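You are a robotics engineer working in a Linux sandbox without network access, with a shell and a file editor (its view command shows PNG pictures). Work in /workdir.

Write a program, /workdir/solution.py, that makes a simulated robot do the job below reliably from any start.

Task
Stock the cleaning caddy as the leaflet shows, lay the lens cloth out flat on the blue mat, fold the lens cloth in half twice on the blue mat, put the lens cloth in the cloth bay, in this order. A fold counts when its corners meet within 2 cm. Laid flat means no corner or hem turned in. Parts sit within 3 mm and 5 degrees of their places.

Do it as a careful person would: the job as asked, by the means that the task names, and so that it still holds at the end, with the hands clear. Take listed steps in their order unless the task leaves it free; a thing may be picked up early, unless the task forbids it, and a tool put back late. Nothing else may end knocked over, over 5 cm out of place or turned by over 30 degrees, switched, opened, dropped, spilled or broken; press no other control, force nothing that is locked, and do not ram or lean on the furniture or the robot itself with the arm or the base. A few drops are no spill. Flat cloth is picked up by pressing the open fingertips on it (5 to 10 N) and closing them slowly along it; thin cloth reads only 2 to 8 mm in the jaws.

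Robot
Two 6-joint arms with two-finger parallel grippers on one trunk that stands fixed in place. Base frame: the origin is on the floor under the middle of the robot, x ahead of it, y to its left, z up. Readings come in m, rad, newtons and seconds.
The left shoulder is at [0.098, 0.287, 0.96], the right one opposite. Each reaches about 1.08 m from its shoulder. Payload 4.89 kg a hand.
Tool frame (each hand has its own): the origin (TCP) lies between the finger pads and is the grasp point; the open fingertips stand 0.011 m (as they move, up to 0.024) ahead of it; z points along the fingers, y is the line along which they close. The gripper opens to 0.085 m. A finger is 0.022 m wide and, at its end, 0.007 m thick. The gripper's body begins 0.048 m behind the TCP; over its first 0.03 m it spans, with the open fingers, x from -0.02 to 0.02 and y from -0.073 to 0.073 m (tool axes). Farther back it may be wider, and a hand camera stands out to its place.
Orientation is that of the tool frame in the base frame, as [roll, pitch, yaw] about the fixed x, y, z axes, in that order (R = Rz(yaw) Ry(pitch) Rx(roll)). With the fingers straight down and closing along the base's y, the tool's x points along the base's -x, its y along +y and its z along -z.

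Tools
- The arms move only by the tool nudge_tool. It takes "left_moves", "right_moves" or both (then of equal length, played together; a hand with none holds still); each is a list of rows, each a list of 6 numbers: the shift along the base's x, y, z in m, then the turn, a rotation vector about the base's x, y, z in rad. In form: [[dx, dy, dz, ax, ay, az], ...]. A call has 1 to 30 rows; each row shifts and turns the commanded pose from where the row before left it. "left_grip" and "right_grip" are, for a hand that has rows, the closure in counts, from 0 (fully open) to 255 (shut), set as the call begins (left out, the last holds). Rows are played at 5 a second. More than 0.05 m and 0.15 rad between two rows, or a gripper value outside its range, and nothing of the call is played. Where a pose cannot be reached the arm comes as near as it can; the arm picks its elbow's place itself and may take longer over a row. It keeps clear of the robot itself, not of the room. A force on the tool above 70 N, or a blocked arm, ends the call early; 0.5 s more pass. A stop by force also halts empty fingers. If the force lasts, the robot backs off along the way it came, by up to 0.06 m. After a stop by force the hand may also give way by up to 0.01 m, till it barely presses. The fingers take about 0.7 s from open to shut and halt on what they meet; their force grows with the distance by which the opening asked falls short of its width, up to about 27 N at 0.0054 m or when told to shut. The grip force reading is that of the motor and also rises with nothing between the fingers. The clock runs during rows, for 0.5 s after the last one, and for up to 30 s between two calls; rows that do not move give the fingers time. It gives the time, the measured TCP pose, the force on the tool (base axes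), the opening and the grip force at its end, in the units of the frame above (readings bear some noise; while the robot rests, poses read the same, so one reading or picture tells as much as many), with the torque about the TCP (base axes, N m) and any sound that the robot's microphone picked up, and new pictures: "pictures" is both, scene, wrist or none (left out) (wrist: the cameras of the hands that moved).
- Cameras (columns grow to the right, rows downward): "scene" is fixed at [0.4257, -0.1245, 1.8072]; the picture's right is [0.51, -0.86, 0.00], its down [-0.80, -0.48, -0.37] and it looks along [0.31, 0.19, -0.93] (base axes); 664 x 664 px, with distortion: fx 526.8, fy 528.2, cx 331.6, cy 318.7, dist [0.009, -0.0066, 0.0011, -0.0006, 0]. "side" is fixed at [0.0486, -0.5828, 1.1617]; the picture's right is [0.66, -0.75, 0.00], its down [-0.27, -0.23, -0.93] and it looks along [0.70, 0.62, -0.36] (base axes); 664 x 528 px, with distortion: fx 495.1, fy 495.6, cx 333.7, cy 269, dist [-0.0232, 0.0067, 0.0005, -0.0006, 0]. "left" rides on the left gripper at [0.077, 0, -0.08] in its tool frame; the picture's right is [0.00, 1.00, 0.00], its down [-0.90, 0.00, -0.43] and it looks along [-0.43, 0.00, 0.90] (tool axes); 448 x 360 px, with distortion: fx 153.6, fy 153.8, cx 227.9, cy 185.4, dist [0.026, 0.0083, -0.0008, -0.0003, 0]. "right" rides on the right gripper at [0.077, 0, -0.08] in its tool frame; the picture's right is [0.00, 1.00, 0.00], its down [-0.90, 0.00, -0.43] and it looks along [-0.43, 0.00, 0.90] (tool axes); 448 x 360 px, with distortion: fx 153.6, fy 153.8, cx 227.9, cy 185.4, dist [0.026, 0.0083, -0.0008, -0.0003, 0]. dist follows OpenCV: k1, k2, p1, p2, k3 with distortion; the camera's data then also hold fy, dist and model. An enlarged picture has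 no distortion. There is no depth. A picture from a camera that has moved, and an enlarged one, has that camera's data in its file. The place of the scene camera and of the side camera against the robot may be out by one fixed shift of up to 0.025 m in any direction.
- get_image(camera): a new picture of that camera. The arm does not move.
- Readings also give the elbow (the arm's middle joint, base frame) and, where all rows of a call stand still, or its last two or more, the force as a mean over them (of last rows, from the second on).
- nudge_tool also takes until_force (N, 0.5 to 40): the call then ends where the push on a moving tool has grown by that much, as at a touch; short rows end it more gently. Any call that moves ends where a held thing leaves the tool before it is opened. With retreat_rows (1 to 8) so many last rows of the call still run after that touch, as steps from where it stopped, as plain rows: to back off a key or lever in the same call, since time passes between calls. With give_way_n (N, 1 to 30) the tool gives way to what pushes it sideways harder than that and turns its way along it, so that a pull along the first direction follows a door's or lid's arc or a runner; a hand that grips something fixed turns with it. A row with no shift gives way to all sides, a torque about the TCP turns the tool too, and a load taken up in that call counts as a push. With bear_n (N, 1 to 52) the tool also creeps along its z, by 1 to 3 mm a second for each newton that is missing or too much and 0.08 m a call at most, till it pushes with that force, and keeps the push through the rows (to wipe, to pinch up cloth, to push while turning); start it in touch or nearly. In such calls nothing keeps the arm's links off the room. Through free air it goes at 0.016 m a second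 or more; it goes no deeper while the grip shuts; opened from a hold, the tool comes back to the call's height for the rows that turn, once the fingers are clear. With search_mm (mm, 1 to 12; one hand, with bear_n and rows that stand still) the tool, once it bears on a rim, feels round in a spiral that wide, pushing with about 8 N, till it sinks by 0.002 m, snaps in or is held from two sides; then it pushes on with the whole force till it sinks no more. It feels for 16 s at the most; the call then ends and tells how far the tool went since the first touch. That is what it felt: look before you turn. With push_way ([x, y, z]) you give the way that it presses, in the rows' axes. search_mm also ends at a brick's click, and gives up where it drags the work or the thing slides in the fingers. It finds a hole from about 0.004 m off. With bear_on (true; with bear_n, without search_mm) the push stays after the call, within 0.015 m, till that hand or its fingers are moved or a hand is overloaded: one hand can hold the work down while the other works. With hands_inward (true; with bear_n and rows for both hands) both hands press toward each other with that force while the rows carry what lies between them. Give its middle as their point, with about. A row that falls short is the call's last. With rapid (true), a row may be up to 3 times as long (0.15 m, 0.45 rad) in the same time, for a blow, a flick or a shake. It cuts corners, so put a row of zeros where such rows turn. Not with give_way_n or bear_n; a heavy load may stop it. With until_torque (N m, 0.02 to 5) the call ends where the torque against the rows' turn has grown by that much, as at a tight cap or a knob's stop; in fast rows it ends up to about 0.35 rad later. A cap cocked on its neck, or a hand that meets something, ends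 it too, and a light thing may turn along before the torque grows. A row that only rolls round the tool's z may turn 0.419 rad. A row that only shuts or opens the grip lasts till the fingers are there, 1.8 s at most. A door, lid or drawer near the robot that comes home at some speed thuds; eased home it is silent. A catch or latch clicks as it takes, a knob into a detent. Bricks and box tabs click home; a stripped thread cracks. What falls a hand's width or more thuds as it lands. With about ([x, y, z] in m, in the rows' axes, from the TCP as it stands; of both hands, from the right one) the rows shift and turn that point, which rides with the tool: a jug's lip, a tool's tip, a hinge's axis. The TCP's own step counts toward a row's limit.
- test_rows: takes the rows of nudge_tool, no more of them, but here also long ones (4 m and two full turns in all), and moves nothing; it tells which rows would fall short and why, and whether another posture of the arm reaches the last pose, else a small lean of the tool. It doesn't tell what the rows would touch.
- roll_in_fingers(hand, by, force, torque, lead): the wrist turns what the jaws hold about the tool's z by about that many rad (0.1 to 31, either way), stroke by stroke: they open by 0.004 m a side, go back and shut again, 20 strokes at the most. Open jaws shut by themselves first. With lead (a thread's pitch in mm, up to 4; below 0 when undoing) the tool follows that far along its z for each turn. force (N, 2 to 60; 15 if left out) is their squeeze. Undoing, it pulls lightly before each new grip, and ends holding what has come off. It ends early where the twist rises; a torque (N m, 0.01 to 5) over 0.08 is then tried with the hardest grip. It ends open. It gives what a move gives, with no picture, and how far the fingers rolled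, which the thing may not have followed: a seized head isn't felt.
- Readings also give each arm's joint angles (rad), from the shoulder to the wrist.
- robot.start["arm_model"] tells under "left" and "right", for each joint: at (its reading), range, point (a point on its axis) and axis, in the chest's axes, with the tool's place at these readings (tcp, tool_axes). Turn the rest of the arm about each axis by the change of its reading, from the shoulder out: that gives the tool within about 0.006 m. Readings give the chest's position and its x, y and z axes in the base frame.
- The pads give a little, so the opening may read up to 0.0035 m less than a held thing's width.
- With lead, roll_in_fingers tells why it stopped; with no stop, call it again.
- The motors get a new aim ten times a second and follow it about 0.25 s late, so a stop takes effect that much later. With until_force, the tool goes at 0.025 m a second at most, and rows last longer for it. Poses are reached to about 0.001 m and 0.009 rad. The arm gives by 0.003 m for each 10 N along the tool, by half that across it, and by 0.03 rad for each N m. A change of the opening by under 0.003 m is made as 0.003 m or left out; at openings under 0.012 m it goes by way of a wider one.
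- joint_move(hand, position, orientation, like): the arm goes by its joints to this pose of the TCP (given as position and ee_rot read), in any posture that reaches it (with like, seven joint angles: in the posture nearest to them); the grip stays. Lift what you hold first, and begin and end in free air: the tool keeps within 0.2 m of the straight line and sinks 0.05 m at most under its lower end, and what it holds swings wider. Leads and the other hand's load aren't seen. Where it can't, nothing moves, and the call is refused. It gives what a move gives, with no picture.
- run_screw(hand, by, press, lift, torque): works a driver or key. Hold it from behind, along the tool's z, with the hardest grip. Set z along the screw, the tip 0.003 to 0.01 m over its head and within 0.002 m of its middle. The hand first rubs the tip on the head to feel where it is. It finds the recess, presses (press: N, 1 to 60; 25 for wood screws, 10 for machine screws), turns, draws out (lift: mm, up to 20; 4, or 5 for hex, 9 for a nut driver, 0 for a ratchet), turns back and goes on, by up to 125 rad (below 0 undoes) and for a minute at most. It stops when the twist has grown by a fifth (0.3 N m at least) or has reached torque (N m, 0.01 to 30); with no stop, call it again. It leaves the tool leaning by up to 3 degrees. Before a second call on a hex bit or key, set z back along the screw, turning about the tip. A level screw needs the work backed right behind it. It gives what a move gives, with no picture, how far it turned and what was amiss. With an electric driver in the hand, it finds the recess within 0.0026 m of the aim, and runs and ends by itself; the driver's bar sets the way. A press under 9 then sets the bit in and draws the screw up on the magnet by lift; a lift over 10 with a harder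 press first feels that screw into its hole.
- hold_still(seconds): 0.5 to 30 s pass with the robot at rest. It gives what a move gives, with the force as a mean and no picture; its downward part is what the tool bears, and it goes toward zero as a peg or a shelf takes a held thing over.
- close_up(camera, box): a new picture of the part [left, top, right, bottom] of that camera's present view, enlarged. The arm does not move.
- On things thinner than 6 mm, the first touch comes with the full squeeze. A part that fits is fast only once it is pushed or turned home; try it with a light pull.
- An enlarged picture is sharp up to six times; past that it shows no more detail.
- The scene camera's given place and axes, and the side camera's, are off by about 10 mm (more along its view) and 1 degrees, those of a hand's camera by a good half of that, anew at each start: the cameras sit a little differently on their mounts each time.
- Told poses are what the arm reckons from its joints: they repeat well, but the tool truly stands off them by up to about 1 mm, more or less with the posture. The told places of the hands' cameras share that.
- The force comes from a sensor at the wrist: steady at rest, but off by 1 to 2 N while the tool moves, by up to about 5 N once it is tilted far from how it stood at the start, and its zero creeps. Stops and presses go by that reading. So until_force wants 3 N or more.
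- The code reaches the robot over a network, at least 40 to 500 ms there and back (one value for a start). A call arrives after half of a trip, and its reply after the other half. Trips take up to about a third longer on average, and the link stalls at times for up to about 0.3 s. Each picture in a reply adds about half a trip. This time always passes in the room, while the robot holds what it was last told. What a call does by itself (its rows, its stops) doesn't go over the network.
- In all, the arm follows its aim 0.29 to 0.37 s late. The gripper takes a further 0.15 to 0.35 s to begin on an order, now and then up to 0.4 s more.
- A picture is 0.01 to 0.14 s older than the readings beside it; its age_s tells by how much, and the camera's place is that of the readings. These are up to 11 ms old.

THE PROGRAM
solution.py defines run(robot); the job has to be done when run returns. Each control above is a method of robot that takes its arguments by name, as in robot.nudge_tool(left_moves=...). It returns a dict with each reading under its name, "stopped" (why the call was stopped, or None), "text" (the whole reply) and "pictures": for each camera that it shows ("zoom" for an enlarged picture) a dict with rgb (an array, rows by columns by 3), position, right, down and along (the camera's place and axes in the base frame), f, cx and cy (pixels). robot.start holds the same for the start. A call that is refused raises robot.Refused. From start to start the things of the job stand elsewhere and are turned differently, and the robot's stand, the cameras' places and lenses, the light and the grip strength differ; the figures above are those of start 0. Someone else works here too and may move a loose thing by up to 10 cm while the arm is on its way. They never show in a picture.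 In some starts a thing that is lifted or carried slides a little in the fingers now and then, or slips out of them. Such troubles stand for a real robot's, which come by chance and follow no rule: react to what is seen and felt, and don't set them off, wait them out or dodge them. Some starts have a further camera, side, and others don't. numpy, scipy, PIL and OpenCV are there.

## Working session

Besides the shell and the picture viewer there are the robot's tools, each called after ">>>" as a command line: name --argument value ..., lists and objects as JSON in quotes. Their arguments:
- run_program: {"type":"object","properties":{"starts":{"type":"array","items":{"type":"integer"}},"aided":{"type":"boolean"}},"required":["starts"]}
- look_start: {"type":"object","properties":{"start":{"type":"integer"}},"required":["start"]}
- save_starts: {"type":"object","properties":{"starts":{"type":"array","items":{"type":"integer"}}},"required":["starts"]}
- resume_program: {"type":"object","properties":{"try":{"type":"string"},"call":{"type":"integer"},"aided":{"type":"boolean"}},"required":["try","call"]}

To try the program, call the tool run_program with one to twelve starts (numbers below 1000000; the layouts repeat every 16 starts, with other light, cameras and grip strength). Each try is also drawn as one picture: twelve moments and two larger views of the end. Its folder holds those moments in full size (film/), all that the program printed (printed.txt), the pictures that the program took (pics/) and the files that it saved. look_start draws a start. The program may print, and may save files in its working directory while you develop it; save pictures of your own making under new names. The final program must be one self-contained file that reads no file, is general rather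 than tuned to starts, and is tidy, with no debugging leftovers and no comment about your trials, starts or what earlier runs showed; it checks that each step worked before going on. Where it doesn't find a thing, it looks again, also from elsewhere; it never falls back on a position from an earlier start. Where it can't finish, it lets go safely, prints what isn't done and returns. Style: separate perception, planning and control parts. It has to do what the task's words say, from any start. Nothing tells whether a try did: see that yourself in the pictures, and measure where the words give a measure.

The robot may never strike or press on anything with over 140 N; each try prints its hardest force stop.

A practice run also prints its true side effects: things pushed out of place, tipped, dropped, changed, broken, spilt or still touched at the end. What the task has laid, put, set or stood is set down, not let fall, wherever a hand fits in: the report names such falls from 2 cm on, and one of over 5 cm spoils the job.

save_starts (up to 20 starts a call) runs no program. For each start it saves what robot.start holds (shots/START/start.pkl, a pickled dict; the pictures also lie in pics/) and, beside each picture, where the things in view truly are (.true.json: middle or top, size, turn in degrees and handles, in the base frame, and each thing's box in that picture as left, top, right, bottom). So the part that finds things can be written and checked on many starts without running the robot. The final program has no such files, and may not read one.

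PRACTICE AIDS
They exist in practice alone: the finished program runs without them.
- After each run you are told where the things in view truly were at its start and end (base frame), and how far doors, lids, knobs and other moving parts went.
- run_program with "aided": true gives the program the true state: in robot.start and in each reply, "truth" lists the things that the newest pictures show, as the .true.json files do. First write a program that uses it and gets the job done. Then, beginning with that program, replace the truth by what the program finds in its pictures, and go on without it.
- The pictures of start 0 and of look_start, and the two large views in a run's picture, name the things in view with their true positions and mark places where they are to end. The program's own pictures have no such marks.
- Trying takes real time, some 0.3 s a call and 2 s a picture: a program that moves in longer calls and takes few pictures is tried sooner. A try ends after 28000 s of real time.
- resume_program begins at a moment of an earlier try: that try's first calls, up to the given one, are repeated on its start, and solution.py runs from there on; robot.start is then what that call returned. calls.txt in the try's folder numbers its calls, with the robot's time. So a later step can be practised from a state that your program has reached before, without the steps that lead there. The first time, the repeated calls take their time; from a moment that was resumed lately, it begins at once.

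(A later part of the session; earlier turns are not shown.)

>>> run_program --starts '[192,193,194,195,196,197,198,199,200,201]' --aided true

```text
start 192: the program ran to its end; ended at 1086 s after 532 calls; force stops 0; side effects: none; picture: runs/052_start192/film.png
truly, at the start (base frame, m): cleaning caddy middle [0.836, -0.302, 0.756], turned -15.0 degrees; lens cleaner bottle middle [0.793, 0.25, 0.786], turned 87.0 degrees; rinse bottle middle [0.762, 0.351, 0.786], turned 49.0 degrees; air blower middle [0.714, 0.223, 0.801], turned 127.0 degrees; swab tube middle [0.655, 0.355, 0.782], turned 132.0 degrees; lens brush middle [0.679, 0.546, 0.787], turned -170.0 degrees; loupe middle [0.78, 0.508, 0.767], turned 140.0 degrees; lens tissue pack middle [0.764, 0.445, 0.776], turned -10.0 degrees; lens cloth middle [0.885, 0.273, 0.747], its own corners [[0.877, 0.367, 0.756], [0.86, 0.147, 0.743], [0.894, 0.31, 0.744], [0.891, 0.218, 0.756]], 35% lying open; blue mat top [0.818, -0.025, 0.742], turned -90.0 degrees; cloth bay top [0.819, -0.366, 0.745], turned -15.0 degrees
truly, at the end (base frame, m): cleaning caddy middle [0.772, -0.305, 0.756], turned -91.0 degrees; lens cleaner bottle middle [0.906, -0.24, 0.793], turned -4.0 degrees; rinse bottle middle [0.905, -0.306, 0.793], turned -42.0 degrees; air blower middle [0.903, -0.371, 0.807], turned 32.0 degrees; swab tube middle [0.844, -0.233, 0.79], turned 44.0 degrees; lens brush middle [0.843, -0.283, 0.794], turned 100.0 degrees; loupe middle [0.843, -0.334, 0.774], turned 51.0 degrees; lens tissue pack middle [0.835, -0.385, 0.782], turned 179.0 degrees; lens cloth middle [0.704, -0.295, 0.756], its own corners [[0.771, -0.386, 0.745], [0.762, -0.36, 0.745], [0.686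, -0.279, 0.751], [0.776, -0.355, 0.757]], 26% lying open; blue mat top [0.818, -0.025, 0.742], turned -90.0 degrees; cloth bay top [0.706, -0.304, 0.745], turned -91.0 degrees
The caddy is stocked.
The lens cloth lies flat.
The lens cloth is folded once.
The lens cloth is folded twice.
The lens cloth lies in the cloth bay; the job is done.

start 193: the program ran to its end; ended at 731 s after 417 calls; force stops 0; side effects: none; picture: runs/052_start193/film.png
truly, at the start (base frame, m): cleaning caddy middle [0.748, -0.5, 0.755], turned 2.0 degrees; lens cleaner bottle middle [0.803, 0.126, 0.786], turned 124.0 degrees; rinse bottle middle [0.762, 0.287, 0.786], turned 41.0 degrees; air blower middle [0.738, 0.406, 0.801], turned -100.0 degrees; swab tube middle [0.842, 0.359, 0.782], turned -139.0 degrees; lens brush middle [0.694, 0.305, 0.787], turned 165.0 degrees; loupe middle [0.661, 0.241, 0.767], turned -180.0 degrees; lens tissue pack middle [0.66, 0.157, 0.776], turned -102.0 degrees; lens cloth middle [0.906, 0.209, 0.747], its own corners [[0.894, 0.301, 0.756], [0.889, 0.083, 0.741], [0.914, 0.247, 0.744], [0.916, 0.154, 0.757]], 35% lying open; blue mat top [0.818, -0.125, 0.742], turned -90.0 degrees; cloth bay top [0.75, -0.566, 0.744], turned 2.0 degrees
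truly, at the end (base frame, m): cleaning caddy middle [0.773, -0.323, 0.757], turned -91.0 degrees; lens cleaner bottle middle [0.907, -0.259, 0.795], turned 28.0 degrees; rinse bottle middle [0.906, -0.325, 0.793], turned -48.0 degrees; air blower middle [0.903, -0.39, 0.808], turned 171.0 degrees; swab tube middle [0.845, -0.252, 0.791], turned 131.0 degrees; lens brush middle [0.845, -0.302, 0.795], turned 69.0 degrees; loupe middle [0.844, -0.353, 0.775], turned 93.0 degrees; lens tissue pack middle [0.837, -0.404, 0.782], turned 179.0 degrees; lens cloth middle [0.704, -0.322, 0.754], its own corners [[0.768, -0.389, 0.758], [0.778, -0.38, 0.746], [0.778, -0.394, 0.745], [0.777, -0.387, 0.753]], 25% lying open; blue mat top [0.818, -0.125, 0.742], turned -90.0 degrees; cloth bay top [0.707, -0.322, 0.746], turned -91.0 degrees
The caddy is stocked.
The lens cloth lies flat.
The lens cloth is folded once.
The lens cloth is folded twice.
The lens cloth lies in the cloth bay; the job is done.

start 194: the program ran to its end; ended at 976 s after 427 calls; force stops 0; side effects: none; picture: runs/052_start194/film.png
truly, at the start (base frame, m): cleaning caddy middle [0.825, -0.462, 0.755], turned 7.0 degrees; lens cleaner bottle middle [0.737, 0.232, 0.786], turned -125.0 degrees; rinse bottle middle [0.705, 0.131, 0.787], turned -165.0 degrees; air blower middle [0.877, 0.423, 0.801], turned 94.0 degrees; swab tube middle [0.677, 0.19, 0.782], turned 110.0 degrees; lens brush middle [0.914, 0.489, 0.787], turned 180.0 degrees; loupe middle [0.718, 0.394, 0.767], turned -62.0 degrees; lens tissue pack middle [0.818, 0.272, 0.776], turned 48.0 degrees; lens cloth middle [0.956, 0.259, 0.747], its own corners [[0.944, 0.351, 0.756], [0.939, 0.133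, 0.741], [0.964, 0.297, 0.744], [0.966, 0.204, 0.757]], 35% lying open; blue mat top [0.868, -0.075, 0.742], turned -90.0 degrees; cloth bay top [0.834, -0.528, 0.744], turned 7.0 degrees
truly, at the end (base frame, m): cleaning caddy middle [0.824, -0.285, 0.757], turned -92.0 degrees; lens cleaner bottle middle [0.958, -0.222, 0.794], turned 141.0 degrees; rinse bottle middle [0.958, -0.289, 0.793], turned 105.0 degrees; air blower middle [0.954, -0.354, 0.808], turned -2.0 degrees; swab tube middle [0.896, -0.214, 0.791], turned 21.0 degrees; lens brush middle [0.896, -0.262, 0.795], turned 92.0 degrees; loupe middle [0.895, -0.316, 0.775], turned -154.0 degrees; lens tissue pack middle [0.887, -0.366, 0.782], turned -2.0 degrees; lens cloth middle [0.769, -0.273, 0.754], its own corners [[0.844, -0.341, 0.751], [0.828, -0.339, 0.746], [0.843, -0.339, 0.746], [0.842, -0.339, 0.748]], 26% lying open; blue mat top [0.868, -0.075, 0.742], turned -90.0 degrees; cloth bay top [0.758, -0.283, 0.746], turned -92.0 degrees
The caddy is stocked.
The lens cloth lies flat.
The lens cloth is folded once.
The lens cloth is folded twice.
The lens cloth lies in the cloth bay; the job is done.

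start 195: the program ran to its end; ended at 993 s after 418 calls; force stops 0; side effects: none; picture: runs/052_start195/film.png
truly, at the start (base frame, m): cleaning caddy middle [0.934, -0.315, 0.757], turned 166.0 degrees; lens cleaner bottle middle [0.828, 0.141, 0.786], turned -151.0 degrees; rinse bottle middle [0.694, 0.27, 0.786], turned 1.0 degrees; air blower middle [0.764, 0.269, 0.801], turned -110.0 degrees; swab tube middle [0.788, 0.378, 0.782], turned 87.0 degrees; lens brush middle [0.679, 0.149, 0.787], turned 100.0 degrees; loupe middle [0.702, 0.395, 0.767], turned -155.0 degrees; lens tissue pack middle [0.75, 0.144, 0.776], turned 6.0 degrees; lens cloth middle [0.969, 0.25, 0.747], its own corners [[0.96, 0.342, 0.756], [0.947, 0.125, 0.742], [0.979, 0.288, 0.744], [0.977, 0.195, 0.757]], 35% lying open; blue mat top [0.868, -0.125, 0.742], turned -90.0 degrees; cloth bay top [0.95, -0.251, 0.747], turned 166.0 degrees
truly, at the end (base frame, m): cleaning caddy middle [0.821, -0.32, 0.757], turned -91.0 degrees; lens cleaner bottle middle [0.956, -0.256, 0.795], turned 114.0 degrees; rinse bottle middle [0.955, -0.322, 0.793], turned -92.0 degrees; air blower middle [0.951, -0.387, 0.808], turned 158.0 degrees; swab tube middle [0.894, -0.249, 0.791], turned -4.0 degrees; lens brush middle [0.894, -0.297, 0.795], turned 29.0 degrees; loupe middle [0.891, -0.35, 0.775], turned 138.0 degrees; lens tissue pack middle [0.885, -0.4, 0.782], turned -1.0 degrees; lens cloth middle [0.758, -0.315, 0.753], its own corners [[0.829, -0.384, 0.758], [0.832, -0.369, 0.746], [0.83, -0.385, 0.75], [0.834, -0.377, 0.75]], 26% lying open; blue mat top [0.868, -0.125, 0.742], turned -90.0 degrees; cloth bay top [0.755, -0.318, 0.746], turned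 -91.0 degrees
The caddy is stocked.
The lens cloth lies flat.
The lens cloth is folded once.
The lens cloth is folded twice.
The lens cloth lies in the cloth bay; the job is done.

start 196: the program did not end by itself; ended at 190 s after 135 calls; force stops 0; side effects: cc tissue is still touched; picture: runs/052_start196/film.png
truly, at the start (base frame, m): cleaning caddy middle [0.833, -0.379, 0.756], turned -70.0 degrees; lens cleaner bottle middle [0.802, 0.173, 0.786], turned 117.0 degrees; rinse bottle middle [0.692, 0.273, 0.786], turned 37.0 degrees; air blower middle [0.818, 0.427, 0.801], turned -68.0 degrees; swab tube middle [0.656, 0.445, 0.782], turned -152.0 degrees; lens brush middle [0.659, 0.169, 0.787], turned 160.0 degrees; loupe middle [0.727, 0.434, 0.767], turned 180.0 degrees; lens tissue pack middle [0.77, 0.244, 0.776], turned 6.0 degrees; lens cloth middle [0.906, 0.259, 0.747], its own corners [[0.894, 0.351, 0.756], [0.889, 0.133, 0.741], [0.914, 0.297, 0.744], [0.916, 0.204, 0.757]], 35% lying open; blue mat top [0.818, -0.075, 0.742], turned -90.0 degrees; cloth bay top [0.771, -0.402, 0.745], turned -70.0 degrees
truly, at the end (base frame, m): cleaning caddy middle [0.709, -0.094, 0.757], turned 0.0 degrees; lens cleaner bottle middle [0.643, 0.04, 0.793], turned 119.0 degrees; rinse bottle middle [0.71, 0.039, 0.793], turned 34.0 degrees; air blower middle [0.774, 0.037, 0.809], turned -65.0 degrees; swab tube middle [0.637, -0.022, 0.79], turned -155.0 degrees; lens brush middle [0.685, -0.022, 0.795], turned 162.0 degrees; loupe middle [0.737, -0.024, 0.775], turned -151.0 degrees; lens tissue pack middle [0.789, -0.029, 0.828], turned 89.0 degrees; lens cloth middle [0.906, 0.259, 0.747], its own corners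 [[0.894, 0.351, 0.756], [0.889, 0.133, 0.741], [0.914, 0.297, 0.744], [0.916, 0.204, 0.757]], 35% lying open; blue mat top [0.818, -0.075, 0.742], turned -90.0 degrees; cloth bay top [0.709, -0.16, 0.746], turned 0.0 degrees; leaflet middle [1.148, -0.132, 0.873], turned -90.0 degrees

start 197: the program did not end by itself; ended at 769 s after 331 calls; force stops 0; side effects: none; picture: runs/052_start197/film.png
truly, at the start (base frame, m): cleaning caddy middle [0.792, -0.235, 0.757], turned 150.0 degrees; lens cleaner bottle middle [0.787, 0.214, 0.786], turned 135.0 degrees; rinse bottle middle [0.674, 0.153, 0.786], turned -128.0 degrees; air blower middle [0.704, 0.36, 0.801], turned 109.0 degrees; swab tube middle [0.721, 0.241, 0.782], turned -17.0 degrees; lens brush middle [0.623, 0.247, 0.787], turned -171.0 degrees; loupe middle [0.835, 0.475, 0.767], turned 164.0 degrees; lens tissue pack middle [0.782, 0.373, 0.776], turned 177.0 degrees; lens cloth middle [0.906, 0.259, 0.747], its own corners [[0.894, 0.351, 0.756], [0.889, 0.133, 0.741], [0.914, 0.297, 0.744], [0.916, 0.204, 0.757]], 35% lying open; blue mat top [0.818, -0.075, 0.742], turned -90.0 degrees; cloth bay top [0.825, -0.177, 0.747], turned 150.0 degrees
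truly, at the end (base frame, m): cleaning caddy middle [0.769, -0.453, 0.755], turned -84.0 degrees; lens cleaner bottle middle [0.894, -0.372, 0.791], turned 54.0 degrees; rinse bottle middle [0.902, -0.438, 0.791], turned 149.0 degrees; air blower middle [0.907, -0.502, 0.807], turned 24.0 degrees; swab tube middle [0.832, -0.373, 0.788], turned -106.0 degrees; lens brush middle [0.837, -0.42, 0.793], turned 120.0 degrees; loupe middle [0.842, -0.473, 0.773], turned 82.0 degrees; lens tissue pack middle [0.843, -0.524, 0.782], turned 6.0 degrees; lens cloth middle [0.749, 0.179, 0.764], its own corners [[0.707, 0.133, 0.745], [0.713, 0.203, 0.749], [0.77, 0.189, 0.741], [0.726, 0.158, 0.742]], 20% lying open; blue mat top [0.818, -0.075, 0.742], turned -90.0 degrees; cloth bay top [0.703, -0.46, 0.744], turned -84.0 degrees
The caddy is stocked.
The lens cloth lies flat.
The lens cloth is folded once.
The lens cloth is folded twice.

start 198: the program did not end by itself; ended at 237 s after 153 calls; force stops 0; side effects: none; picture: runs/052_start198/film.png
truly, at the start (base frame, m): cleaning caddy middle [0.843, -0.274, 0.756], turned -172.0 degrees; lens cleaner bottle middle [0.772, 0.504, 0.786], turned 102.0 degrees; rinse bottle middle [0.64, 0.395, 0.786], turned 120.0 degrees; air blower middle [0.745, 0.399, 0.801], turned -9.0 degrees; swab tube middle [0.64, 0.33, 0.782], turned -84.0 degrees; lens brush middle [0.651, 0.464, 0.787], turned 94.0 degrees; loupe middle [0.705, 0.258, 0.767], turned -180.0 degrees; lens tissue pack middle [0.627, 0.246, 0.776], turned 33.0 degrees; lens cloth middle [0.907, 0.359, 0.747], its own corners [[0.894, 0.451, 0.756], [0.889, 0.233, 0.741], [0.914, 0.397, 0.744], [0.916, 0.304, 0.757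]], 35% lying open; blue mat top [0.818, 0.025, 0.742], turned -90.0 degrees; cloth bay top [0.834, -0.209, 0.746], turned -172.0 degrees
truly, at the end (base frame, m): cleaning caddy middle [0.708, 0.004, 0.757], turned 0.0 degrees; lens cleaner bottle middle [0.642, 0.138, 0.793], turned 103.0 degrees; rinse bottle middle [0.708, 0.138, 0.793], turned 105.0 degrees; air blower middle [0.772, 0.136, 0.809], turned -7.0 degrees; swab tube middle [0.636, 0.076, 0.79], turned -83.0 degrees; lens brush middle [0.684, 0.077, 0.795], turned 90.0 degrees; loupe middle [0.736, 0.075, 0.775], turned -162.0 degrees; lens tissue pack middle [0.787, 0.069, 0.784], turned 90.0 degrees; lens cloth middle [0.907, 0.359, 0.747], its own corners [[0.894, 0.451, 0.756], [0.889, 0.233, 0.741], [0.914, 0.397, 0.744], [0.916, 0.304, 0.757]], 35% lying open; blue mat top [0.818, 0.025, 0.742], turned -90.0 degrees; cloth bay top [0.707, -0.062, 0.746], turned 0.0 degrees; leaflet middle [1.153, 0.067, 0.873], turned -96.0 degrees
The caddy is stocked.

start 199: the program did not end by itself; ended at 453 s after 239 calls; force stops 0; side effects: cc cloth is still touched; picture: runs/052_start199/film.png
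truly, at the start (base frame, m): cleaning caddy middle [0.915, -0.357, 0.757], turned 169.0 degrees; lens cleaner bottle middle [0.714, 0.214, 0.786], turned 21.0 degrees; rinse bottle middle [0.835, 0.273, 0.786], turned -78.0 degrees; air blower middle [0.77, 0.35, 0.801], turned 89.0 degrees; swab tube middle [0.784, 0.2, 0.782], turned -33.0 degrees; lens brush middle [0.663, 0.001, 0.787], turned 158.0 degrees; loupe middle [0.761, 0.423, 0.767], turned 106.0 degrees; lens tissue pack middle [0.781, 0.121, 0.776], turned 124.0 degrees; lens cloth middle [0.956, 0.209, 0.747], its own corners [[0.944, 0.301, 0.756], [0.939, 0.083, 0.741], [0.964, 0.247, 0.744], [0.966, 0.154, 0.757]], 35% lying open; blue mat top [0.868, -0.125, 0.742], turned -90.0 degrees; cloth bay top [0.928, -0.292, 0.746], turned 169.0 degrees
truly, at the end (base frame, m): cleaning caddy middle [0.824, -0.505, 0.755], turned -87.0 degrees; lens cleaner bottle middle [0.953, -0.432, 0.791], turned -55.0 degrees; rinse bottle middle [0.957, -0.498, 0.791], turned -161.0 degrees; air blower middle [0.958, -0.562, 0.807], turned 9.0 degrees; swab tube middle [0.891, -0.429, 0.788], turned -110.0 degrees; lens brush middle [0.894, -0.477, 0.793], turned 80.0 degrees; loupe middle [0.896, -0.529, 0.773], turned 23.0 degrees; lens tissue pack middle [0.892, -0.58, 0.782], turned 4.0 degrees; lens cloth middle [0.853, -0.126, 0.747], its own corners [[1.013, 0.015, 0.754], [1.008, -0.257, 0.755], [0.733, -0.236, 0.743], [0.714, 0.023, 0.743]], 89% lying open; blue mat top [0.868, -0.125, 0.742], turned -90.0 degrees; cloth bay top [0.758, -0.508, 0.744], turned -87.0 degrees; leaflet middle [1.19, -0.051, 0.873], turned -94.0 degrees
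The caddy is stocked.

start 200: the program did not end by itself; ended at 170 s after 120 calls; force stops 0; side effects: cc swabs is still touched; picture: runs/052_start200/film.png
truly, at the start (base frame, m): cleaning caddy middle [0.825, -0.312, 0.757], turned 54.0 degrees; lens cleaner bottle middle [0.688, 0.447, 0.786], turned -2.0 degrees; rinse bottle middle [0.701, 0.133, 0.786], turned -79.0 degrees; air blower middle [0.873, 0.402, 0.801], turned 1.0 degrees; swab tube middle [0.78, 0.204, 0.782], turned -33.0 degrees; lens brush middle [0.675, 0.184, 0.787], turned 79.0 degrees; loupe middle [0.78, 0.476, 0.767], turned -174.0 degrees; lens tissue pack middle [0.653, 0.286, 0.776], turned 173.0 degrees; lens cloth middle [0.906, 0.259, 0.747], its own corners [[0.894, 0.351, 0.756], [0.889, 0.133, 0.741], [0.914, 0.297, 0.744], [0.916, 0.204, 0.757]], 35% lying open; blue mat top [0.818, -0.075, 0.742], turned -90.0 degrees; cloth bay top [0.878, -0.351, 0.745], turned 54.0 degrees
truly, at the end (base frame, m): cleaning caddy middle [0.708, -0.095, 0.757], turned 0.0 degrees; lens cleaner bottle middle [0.642, 0.039, 0.793], turned 2.0 degrees; rinse bottle middle [0.708, 0.039, 0.793], turned -77.0 degrees; air blower middle [0.771, 0.036, 0.809], turned -3.0 degrees; swab tube middle [0.636, -0.024, 0.856], turned -30.0 degrees; lens brush middle [0.685, -0.023, 0.795], turned 79.0 degrees; loupe middle [0.736, -0.025, 0.775], turned -172.0 degrees; lens tissue pack middle [0.653, 0.286, 0.776], turned 173.0 degrees; lens cloth middle [0.906, 0.259, 0.747], its own corners [[0.894, 0.351, 0.756], [0.889, 0.133, 0.741], [0.914, 0.297, 0.744], [0.916, 0.204, 0.757]], 35% lying open; blue mat top [0.818, -0.075, 0.742], turned -90.0 degrees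; cloth bay top [0.708, -0.161, 0.746], turned 0.0 degrees

start 201: the program ran to its end; ended at 1385 s after 693 calls; force stops 0; side effects: none; picture: runs/052_start201/film.png
truly, at the start (base frame, m): cleaning caddy middle [0.832, -0.338, 0.756], turned 79.0 degrees; lens cleaner bottle middle [0.714, 0.154, 0.786], turned -172.0 degrees; rinse bottle middle [0.656, 0.18, 0.786], turned 99.0 degrees; air blower middle [0.704, 0.375, 0.801], turned 114.0 degrees; swab tube middle [0.796, 0.314, 0.782], turned -21.0 degrees; lens brush middle [0.729, 0.278, 0.787], turned -1.0 degrees; loupe middle [0.65, 0.258, 0.767], turned -124.0 degrees; lens tissue pack middle [0.787, 0.182, 0.776], turned -29.0 degrees; lens cloth middle [0.958, 0.311, 0.747], its own corners [[0.923, 0.397, 0.756], [0.971, 0.184, 0.743], [0.956, 0.35, 0.744], [0.98, 0.26, 0.757]], 35% lying open; blue mat top [0.818, -0.075, 0.742], turned -90.0 degrees; cloth bay top [0.897, -0.35, 0.745], turned 79.0 degrees
truly, at the end (base frame, m): cleaning caddy middle [0.771, -0.276, 0.757], turned -91.0 degrees; lens cleaner bottle middle [0.905, -0.213, 0.794], turned 96.0 degrees; rinse bottle middle [0.904, -0.279, 0.793], turned 6.0 degrees; air blower middle [0.9, -0.344, 0.808], turned 20.0 degrees; swab tube middle [0.843, -0.205, 0.791], turned -109.0 degrees; lens brush middle [0.842, -0.254, 0.795], turned -88.0 degrees; loupe middle [0.841, -0.305, 0.775], turned 146.0 degrees; lens tissue pack middle [0.833, -0.357, 0.782], turned 178.0 degrees; lens cloth middle [0.711, -0.272, 0.756], its own corners [[0.774, -0.335, 0.746], [0.751, -0.327, 0.746], [0.775, -0.351, 0.75], [0.756, -0.351, 0.747]], 24% lying open; blue mat top [0.818, -0.075, 0.742],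 turned -90.0 degrees; cloth bay top [0.705, -0.274, 0.746], turned -91.0 degrees
The caddy is stocked.
The lens cloth lies flat.
The lens cloth is folded once.
The lens cloth is folded twice.
The lens cloth lies in the cloth bay; the job is done.
```

```bash
cd /workdir; for s in 196 197 198 199 200; do echo "== $s"; ls -la --time-style=full-iso runs/052_start$s | grep -v "png" | head; tail -3 runs/052_start$s/log.txt | cut -c1-200; tail -5 runs/052_start$s/printed.txt; tail -2 runs/052_start$s/calls.txt; done; for s in 192 193 194 195 201; do ls -la --time-style=full-iso runs/052_start$s/{log.txt,solution.py,views.pkl,film.png}; done; free -m; df -h /workdir /tmp
```

```text
== 196
total 1260
drwxr-xr-x   4 agent agent    4096 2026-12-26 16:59:50.583636209 +0000 .
drwxr-xr-x 331 agent agent   12288 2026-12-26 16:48:27.227607386 +0000 ..
-rw-r--r--   1 agent agent    2820 1970-01-01 00:00:00.000000000 +0000 calls.txt
drwxr-xr-x   2 agent agent    4096 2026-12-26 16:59:50.487636205 +0000 film
-rw-r--r--   1 agent agent     817 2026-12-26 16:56:10.007383734 +0000 log.txt
drwxr-xr-x   2 agent agent    4096 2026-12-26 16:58:53.383633796 +0000 pics
-rw-r--r--   1 agent agent       0 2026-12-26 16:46:54.939051278 +0000 printed.txt
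-rw-r--r--   1 agent agent  132386 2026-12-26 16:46:53.129488094 +0000 solution.py
[111 154]  > stock_part swab tube
[126 178] seated swab tube 0.00 [1.1 0.4 0.2] tilt 0
[126 178]  > stock_part lens tissue pack
134 189.8 s nudge_tool
135 190.0 s close_up
== 197
total 3596
drwxr-xr-x   4 agent agent    4096 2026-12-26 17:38:59.743735292 +0000 .
drwxr-xr-x 331 agent agent   12288 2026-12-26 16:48:27.227607386 +0000 ..
-rw-r--r--   1 agent agent    7244 1970-01-01 00:00:00.000000000 +0000 calls.txt
drwxr-xr-x   2 agent agent    4096 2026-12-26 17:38:59.515735283 +0000 film
-rw-r--r--   1 agent agent    4155 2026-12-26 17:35:11.863725681 +0000 log.txt
drwxr-xr-x   2 agent agent   12288 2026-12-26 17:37:51.303732406 +0000 pics
-rw-r--r--   1 agent agent     111 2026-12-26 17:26:58.007704851 +0000 printed.txt
-rw-r--r--   1 agent agent  132386 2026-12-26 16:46:56.309231638 +0000 solution.py
[318 705]  caddy 0.92 [ 0.7703 -0.4531 -1.467 ] top 0.7712 err [ 1.3 -0.1] -0.1 None
[329 738]  caddy 0.92 [ 0.7705 -0.453  -1.4667] top 0.7711 err [1.5 0. ] -0.0 None
[329 738]  > move_caddy
The caddy is stocked.
The lens cloth lies flat.
The lens cloth is folded once.
The lens cloth is folded twice.
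330 746.7 s nudge_tool
331 768.5 s get_image
== 198
total 1292
drwxr-xr-x   4 agent agent    4096 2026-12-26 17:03:14.363644804 +0000 .
drwxr-xr-x 331 agent agent   12288 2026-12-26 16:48:27.227607386 +0000 ..
-rw-r--r--   1 agent agent    3229 1970-01-01 00:00:00.000000000 +0000 calls.txt
drwxr-xr-x   2 agent agent    4096 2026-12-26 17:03:14.203644797 +0000 film
-rw-r--r--   1 agent agent    1135 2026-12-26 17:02:00.655641695 +0000 log.txt
drwxr-xr-x   2 agent agent    4096 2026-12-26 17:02:00.507641689 +0000 pics
-rw-r--r--   1 agent agent      22 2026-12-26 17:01:41.979640907 +0000 printed.txt
-rw-r--r--   1 agent agent  132386 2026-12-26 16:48:27.237766495 +0000 solution.py
   clearance -0.016
   clearance -0.016
   clearance 0.006
The caddy is stocked.
152 232.7 s close_up
153 237.1 s nudge_tool
== 199
total 1800
drwxr-xr-x   4 agent agent    4096 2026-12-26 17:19:37.191686258 +0000 .
drwxr-xr-x 331 agent agent   12288 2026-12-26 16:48:27.227607386 +0000 ..
-rw-r--r--   1 agent agent    5172 1970-01-01 00:00:00.000000000 +0000 calls.txt
drwxr-xr-x   2 agent agent    4096 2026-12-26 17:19:36.899686245 +0000 film
-rw-r--r--   1 agent agent    2595 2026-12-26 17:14:31.915673382 +0000 log.txt
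drwxr-xr-x   2 agent agent    4096 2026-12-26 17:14:31.887673381 +0000 pics
-rw-r--r--   1 agent agent      22 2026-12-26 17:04:58.076112568 +0000 printed.txt
-rw-r--r--   1 agent agent  132386 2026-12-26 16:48:23.534074856 +0000 solution.py
[226 412]   > take_corner
   PINCH True [0.0017] Br[8 3 5]
[234 427]   > lay_by_corners
The caddy is stocked.
238 444.4 s nudge_tool
239 453.3 s nudge_tool
== 200
total 1248
drwxr-xr-x   4 agent agent    4096 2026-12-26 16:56:37.307628057 +0000 .
drwxr-xr-x 331 agent agent   12288 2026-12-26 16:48:27.227607386 +0000 ..
-rw-r--r--   1 agent agent    2484 1970-01-01 00:00:00.000000000 +0000 calls.txt
drwxr-xr-x   2 agent agent    4096 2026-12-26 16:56:36.887628039 +0000 film
-rw-r--r--   1 agent agent     723 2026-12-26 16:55:08.143624296 +0000 log.txt
drwxr-xr-x   2 agent agent    4096 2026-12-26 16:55:44.748419717 +0000 pics
-rw-r--r--   1 agent agent       0 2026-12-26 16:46:47.632258752 +0000 printed.txt
-rw-r--r--   1 agent agent  132386 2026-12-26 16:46:47.036227716 +0000 solution.py
[96 138]  > stock_part lens brush
[111 157] seated lens brush 0.00 [-0.6 -0.6 -0.3] tilt 0
[111 157]  > stock_part swab tube
119 169.9 s nudge_tool
120 170.0 s close_up
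-rw-r--r-- 1 agent agent    961835 1970-01-01 00:00:00.000000000 +0000 runs/052_start192/film.png
-rw-r--r-- 1 agent agent      6799 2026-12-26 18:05:57.903803544 +0000 runs/052_start192/log.txt
-rw-r--r-- 1 agent agent    132386 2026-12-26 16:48:18.854790319 +0000 runs/052_start192/solution.py
-rw-r--r-- 1 agent agent 118369050 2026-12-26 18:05:58.059803550 +0000 runs/052_start192/views.pkl
-rw-r--r-- 1 agent agent   963970 1970-01-01 00:00:00.000000000 +0000 runs/052_start193/film.png
-rw-r--r-- 1 agent agent     5360 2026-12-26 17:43:01.355745483 +0000 runs/052_start193/log.txt
-rw-r--r-- 1 agent agent   132386 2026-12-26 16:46:56.129313670 +0000 runs/052_start193/solution.py
-rw-r--r-- 1 agent agent 97032313 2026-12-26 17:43:01.643745495 +0000 runs/052_start193/views.pkl
-rw-r--r-- 1 agent agent   991624 1970-01-01 00:00:00.000000000 +0000 runs/052_start194/film.png
-rw-r--r-- 1 agent agent     5505 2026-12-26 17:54:10.383773702 +0000 runs/052_start194/log.txt
-rw-r--r-- 1 agent agent   132386 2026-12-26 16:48:23.043999096 +0000 runs/052_start194/solution.py
-rw-r--r-- 1 agent agent 98841432 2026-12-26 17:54:10.523773707 +0000 runs/052_start194/views.pkl
-rw-r--r-- 1 agent agent   989282 1970-01-01 00:00:00.000000000 +0000 runs/052_start195/film.png
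-rw-r--r-- 1 agent agent     5280 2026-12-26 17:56:55.975780686 +0000 runs/052_start195/log.txt
-rw-r--r-- 1 agent agent   132386 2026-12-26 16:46:56.594328142 +0000 runs/052_start195/solution.py
-rw-r--r-- 1 agent agent 95218676 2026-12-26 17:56:56.071780690 +0000 runs/052_start195/views.pkl
-rw-r--r-- 1 agent agent   1042043 1970-01-01 00:00:00.000000000 +0000 runs/052_start201/film.png
-rw-r--r-- 1 agent agent      9328 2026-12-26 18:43:44.124663675 +0000 runs/052_start201/log.txt
-rw-r--r-- 1 agent agent    132386 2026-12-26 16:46:56.753302416 +0000 runs/052_start201/solution.py
-rw-r--r-- 1 agent agent 149445861 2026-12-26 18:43:44.279899135 +0000 runs/052_start201/views.pkl
               total        used        free      shared  buff/cache   available
Mem:            3984         371        3532          13         325        3613
Swap:              0           0           0
Filesystem      Size  Used Avail Use% Mounted on
/dev/vda        252G   18G   65G  22% /
/dev/vda        252G   18G   65G  22% /
```

```bash
cd /workdir && dmesg 2>/dev/null | grep -i "kill" | tail -6; for s in 192 193; do echo "== $s"; grep -v "clearance\|seated\|stock_part\|^     \[" runs/052_start$s/log.txt | cut -c1-175; done
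```

```text
== 192
[15 12] > stock_caddy
[18 16]  caddy 0.99 [ 0.8364 -0.3027 -0.2681] top 0.7705 err [ 0.4 -0.7] -0.4 None
[19 16]  > look_for_parts
[22 19]  > move_caddy
[36 49]  caddy 0.99 [ 0.7085 -0.066   0.0043] top 0.7727 err [ 0.5 -0. ] 0.2 None
[141 199] > handle_cloth
[145 206]  caddy 0.98 [ 0.7084 -0.0659  0.004 ] top 0.7731 err [0.4 0.1] 0.2 None
[145 206]  > move_caddy
[159 268]  caddy 0.92 [ 0.7746 -0.4059 -1.5552] top 0.7711 err [-0.4  0.1] -0.1 None
[162 271] t1 x spread 0.310 open 0.35 chords [0.242 0.18  0.073 0.246] size [0.225 0.246] flat False 
[162 271]  > open_by_flap
[166 279] corners
[170 283] corners
[170 283]   > take_corner
   PINCH True [0.0017] Al[15 -1 -6]
   [178 306] stopped: stopped in row 12 (left hand): the held thing left the tool; the commanded pose is now the measured 
[184 315] t2 x spread 0.460 open 0.5 chords [0.247 0.277 0.261 0.093] size [0.25  0.283] flat False 
[184 315]  > open_by_diagonal
   PINCH True [0.0029] Al[-18   7   4]
[191 333]   > trail_out
[197 349] t3 x spread 0.248 open 0.29 chords [0.09  0.307 0.234 0.095] size [0.123 0.312] flat False 
   PINCH True [0.0029] Cl[18 -3 -6] Dl[-33  27  -8]
[206 371]   > trail_out
[212 388] t4 x spread 0.297 open 0.35 chords [0.207 0.226 0.029 0.34 ] size [0.139 0.37 ] flat False 
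   PINCH True [0.0024] Ar[ -2 -23  31]
[228 443] t5 x spread 0.403 open 0.49 chords [0.286 0.142 0.109 0.339] size [0.235 0.302] flat False 
   PINCH True [0.0024] Br[38 -8  3] Dr[ 14  25 -13]
[235 461]   > lay_by_corners
[245 483] t6 r1 spread 0.879 open 0.92 chords [0.285 0.279 0.25  0.301] size [0.297 0.311] flat False 
[245 483]  > smooth
[260 511] t7 r1 spread 0.902 open 0.95 chords [0.289 0.283 0.251 0.298] size [0.3  0.31] flat False 
[260 511]  > smooth
[275 545] t8 r1 spread 0.896 open 0.95 chords [0.291 0.283 0.248 0.293] size [0.298 0.316] flat False 
[275 545]  > lay_again
   PINCH True [0.0019, 0.0017] Dl[-3  1  0] Ar[-2 -1  4]
[283 560]   > lay_by_corners
[293 584] t9 r1 spread 0.871 open 0.94 chords [0.29  0.29  0.271 0.277] size [0.293 0.293] flat False 
[293 584]  > smooth
[308 614] t10 r1 spread 0.812 open 0.87 chords [0.289 0.294 0.262 0.248] size [0.289 0.296] flat False 
[308 614]  > smooth
[323 642] t11 r1 spread 0.865 open 0.91 chords [0.299 0.299 0.269 0.256] size [0.299 0.302] flat False 
[323 642]  > lay_again
   [330 657] stopped: stopped in row 2 (right hand): the held thing left the tool; the commanded pose is now the measured 
   PINCH False [0.0348, 0.0348]
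[337 668] t12 r1 spread 0.819 open 0.88 chords [0.296 0.291 0.268 0.256] size [0.292 0.297] flat False 
[337 668]  > lay_again
   PINCH True [0.0024, 0.0017] Al[-6 -6  5] Br[ 0  0 11]
[345 698]   > lay_by_corners
[355 751] t13 r1 spread 0.929 open 0.98 chords [0.299 0.296 0.269 0.292] size [0.3   0.313] flat True 
[355 751]  > smooth
[370 783] t14 r1 spread 0.943 open 1.0 chords [0.3   0.295 0.29  0.29 ] size [0.303 0.312] flat True 
[370 783]  > fold_once
   PINCH True [0.0024, 0.0019] Al[-4 29  8] Br[  2 -16  10]
   hem off [-0.012  0.003  0.   ] width 0.291
[392 832] t15 f1 spread 0.471 open 0.53 chords [0.289 0.147 0.29  0.147] size [0.153 0.301] flat False 
GAP f1   D-A (  0  24 -13) C-B ( -1  -5  -4)
   overhang [0.01   0.0209]
[392 832]  > flatten
   tip z -1.0 lean 0.01
[402 855]  > fold_again
   overhang [0.01   0.0209]
   PINCH True [0.0024, 0.0024] Ar[-26 -25  14] Dr[-21  -1  13]
[414 873] t16 f1 spread 0.460 open 0.51 chords [0.291 0.146 0.287 0.159] size [0.16  0.302] flat False 
GAP f1   D-A (  6  24  -1) C-B (  2  -4  -3)
[422 890] t17 f2 spread 0.238 open 0.27 chords [0.144 0.162 0.129 0.15 ] size [0.146 0.165] flat False 
GAP f2   rel B: C (  2  -4  -2) D (  7   7   8) A (  7 -20   8) zB 3 max xy 27 xyz 27
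[422 890]  > flatten
   tip z -1.2 lean 0.00
[434 914] t18 f2 spread 0.238 open 0.27 chords [0.142 0.162 0.127 0.151] size [0.145 0.165] flat False 
GAP f2   rel B: C (  2  -4  -2) D (  9   7   7) A (  7 -21   3) zB 3 max xy 28 xyz 28
[437 916]  caddy 0.92 [ 0.7746 -0.4059 -1.5552] top 0.7711 err [-0.4  0.1] -0.1 None
[437 916]  > move_caddy
[451 942]  caddy 0.92 [ 0.7718 -0.306  -1.585 ] top 0.7708 err [-0.2 -1. ] 0.2 None
[454 944] t19 f2 spread 0.239 open 0.27 chords [0.143 0.163 0.129 0.15 ] size [0.146 0.165] flat False 
GAP f2   rel B: C (  2  -4  -2) D (  9   7   7) A (  7 -21   3) zB 3 max xy 28 xyz 28
[454 944]  > lift_folded
   [461 959] stopped: stopped in row 1 (right hand): the held thing left the tool; the commanded pose is now the measured 
   PINCH True [0.0041] Ar[ 11 -16  13] Br[ 3 -2  1] Cr[ 6 -1 -9] Dr[-2  4 24]
   PINCH True [0.0041]
[484 1003]  > lay_in_bay
[492 1021] t20 bay spread 0.220 open 0.25 chords [0.15  0.123 0.119 0.156] size [0.151 0.16 ] flat False room 0.009
GAP bay  rel B: C (-74  80   7) D ( -1 -11  23) A ( 11 -19   2) zB 3 max xy 130 xyz 131
[495 1023]  caddy 0.92 [ 0.7719 -0.3061 -1.5849] top 0.7707 err [-0.1 -1.1] 0.2 None
[495 1023]  > tidy_in_bay
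[495 1023]   > flatten
   tip z -1.5 lean 0.00
[505 1042]   > flatten
   tip z -2.5 lean 0.00
[519 1064] t21 bay spread 0.229 open 0.25 chords [0.142 0.135 0.121 0.157] size [0.148 0.161] flat False room 0.008
GAP bay  rel B: C (-75  81   6) D (  9   2  12) A (  7 -26   0) zB 3 max xy 135 xyz 135
[519 1064]   > flatten
   tip z 1.9 lean 0.00
[531 1084] t22 bay spread 0.233 open 0.26 chords [0.146 0.138 0.121 0.157] size [0.151 0.16 ] flat False room 0.008
GAP bay  rel B: C (-76  81   6) D ( 14   5  12) A (  9 -26   0) zB 3 max xy 137 xyz 137
END [1086.1, 532]
== 193
[15 13] > stock_caddy
[18 17]  caddy 0.97 [ 0.7473 -0.4998  0.0339] top 0.7728 err [-0.7  0.2] -0.1 None
[19 17]  > look_for_parts
[24 25] found rinse bottle 0.45 [0.7 1.3 0.1] tilt 0
[25 31]  > move_caddy
[39 66]  caddy 0.99 [ 0.7083 -0.1046  0.008 ] top 0.7745 err [0.3 0.4] 0.5 None
[142 214] > handle_cloth
[146 219]  caddy 0.94 [ 0.7083 -0.1046  0.0068] top 0.7749 err [0.3 0.4] 0.4 None
[146 219]  > move_caddy
[160 263]  caddy 0.89 [ 0.7493 -0.5041 -1.3009] top 0.7732 err [-0.7 -0.1] -0.5 None
[174 284]  caddy 0.87 [ 0.7781 -0.5023 -1.5562] top 0.7733 err [-0.9  0.7] -0.2 None
[177 286] t1 x spread 0.309 open 0.35 chords [0.244 0.18  0.073 0.246] size [0.224 0.247] flat False 
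[177 286]  > open_by_flap
[181 293] corners
[185 296] corners
[185 296]   > take_corner
   PINCH True [0.0025] Al[9 6 3]
[199 326] t2 x spread 0.422 open 0.48 chords [0.274 0.192 0.124 0.223] size [0.223 0.282] flat False 
[203 334] corners
[203 334]   > take_corner
   PINCH True [0.002] Br[  3   0 -11]
[214 356]   > lay_by_corners
[225 387] t3 r1 spread 0.919 open 0.97 chords [0.283 0.287 0.292 0.294] size [0.299 0.314] flat True 
[225 387]  > smooth
[240 417] t4 r1 spread 0.905 open 0.96 chords [0.281 0.278 0.296 0.292] size [0.294 0.315] flat True 
[240 417]  > smooth
[255 447] t5 r1 spread 0.927 open 0.98 chords [0.282 0.276 0.296 0.297] size [0.298 0.31 ] flat True 
[255 447]  > fold_once
   PINCH True [0.0025, 0.0025] Dl[-1 14  1] Cr[  0 -13  -1]
   hem off [-0.007  0.005  0.   ] width 0.283
[277 486] t6 f1 spread 0.469 open 0.5 chords [0.292 0.126 0.301 0.145] size [0.15  0.309] flat False 
GAP f1   D-A (  1  -5   4) C-B (  2   7   4)
   overhang [0.0125 0.0122]
[277 486]  > flatten
   tip z -0.9 lean 0.01
[287 505]  > fold_again
   overhang [0.0125 0.0122]
   PINCH True [0.0028, 0.0025] Ar[ -9 -12   5] Dr[-12 -13   7]
[299 520] t7 f1 spread 0.455 open 0.52 chords [0.268 0.143 0.286 0.152] size [0.157 0.291] flat False 
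GAP f1   D-A ( -2   0   3) C-B ( -2  -9  -1)
[307 536] t8 f2 spread 0.244 open 0.28 chords [0.138 0.146 0.147 0.156] size [0.154 0.161] flat False 
GAP f2   rel B: C (  0  -9   0) D ( -2   0   8) A ( -4   1  15) zB 1 max xy 11 xyz 18
[307 536]  > flatten
   tip z 0.1 lean 0.01
[319 556] t9 f2 spread 0.243 open 0.28 chords [0.138 0.146 0.147 0.156] size [0.154 0.161] flat False 
GAP f2   rel B: C (  0  -9   0) D ( -2   0   7) A ( -4   1  12) zB 1 max xy 11 xyz 16
[322 558]  caddy 0.87 [ 0.7781 -0.5023 -1.5563] top 0.7733 err [-0.9  0.7] -0.2 None
[322 558]  > move_caddy
[336 583]  caddy 0.87 [ 0.7733 -0.324  -1.5912] top 0.7717 err [ 0.3 -1. ] -0.2 None
[339 584] t10 f2 spread 0.244 open 0.28 chords [0.138 0.146 0.147 0.157] size [0.154 0.161] flat False 
GAP f2   rel B: C (  0  -9   0) D ( -2   0   7) A ( -4   1  12) zB 1 max xy 11 xyz 16
[339 584]  > lift_folded
   PINCH True [0.0039] Ar[ 2  1 34] Br[ 7 -7  0] Cr[ 11 -14  13] Dr[ 3 -1 27]
   PINCH True [0.0084]
[369 638]  > lay_in_bay
[377 654] t11 bay spread 0.217 open 0.24 chords [0.123 0.131 0.143 0.164] size [0.147 0.165] flat False room 0.002
GAP bay  rel B: C (  0 -13  -1) D (  0  -7  19) A ( -1  -6  29) zB 4 max xy 13 xyz 31
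[380 658]  caddy 0.88 [ 0.7734 -0.324  -1.5913] top 0.7715 err [ 0.4 -1. ] -0.2 None
[380 658]  > tidy_in_bay
[380 658]   > flatten
   tip z -0.3 lean 0.01
[390 687]   > flatten
   tip z -1.7 lean 0.01
[404 709] t12 bay spread 0.222 open 0.25 chords [0.125 0.124 0.147 0.161] size [0.15  0.165] flat False room 0.003
GAP bay  rel B: C (  1 -13  -1) D ( -1  -6  11) A ( -7  -7  16) zB 4 max xy 13 xyz 20
[404 709]   > flatten
   tip z 3.0 lean 0.00
[416 730] t13 bay spread 0.225 open 0.25 chords [0.125 0.126 0.146 0.162] size [0.15  0.165] flat False room 0.003
GAP bay  rel B: C (  0 -14  -1) D ( -1  -7   7) A (-10  -9  12) zB 4 max xy 14 xyz 18
END [730.7, 417]
```

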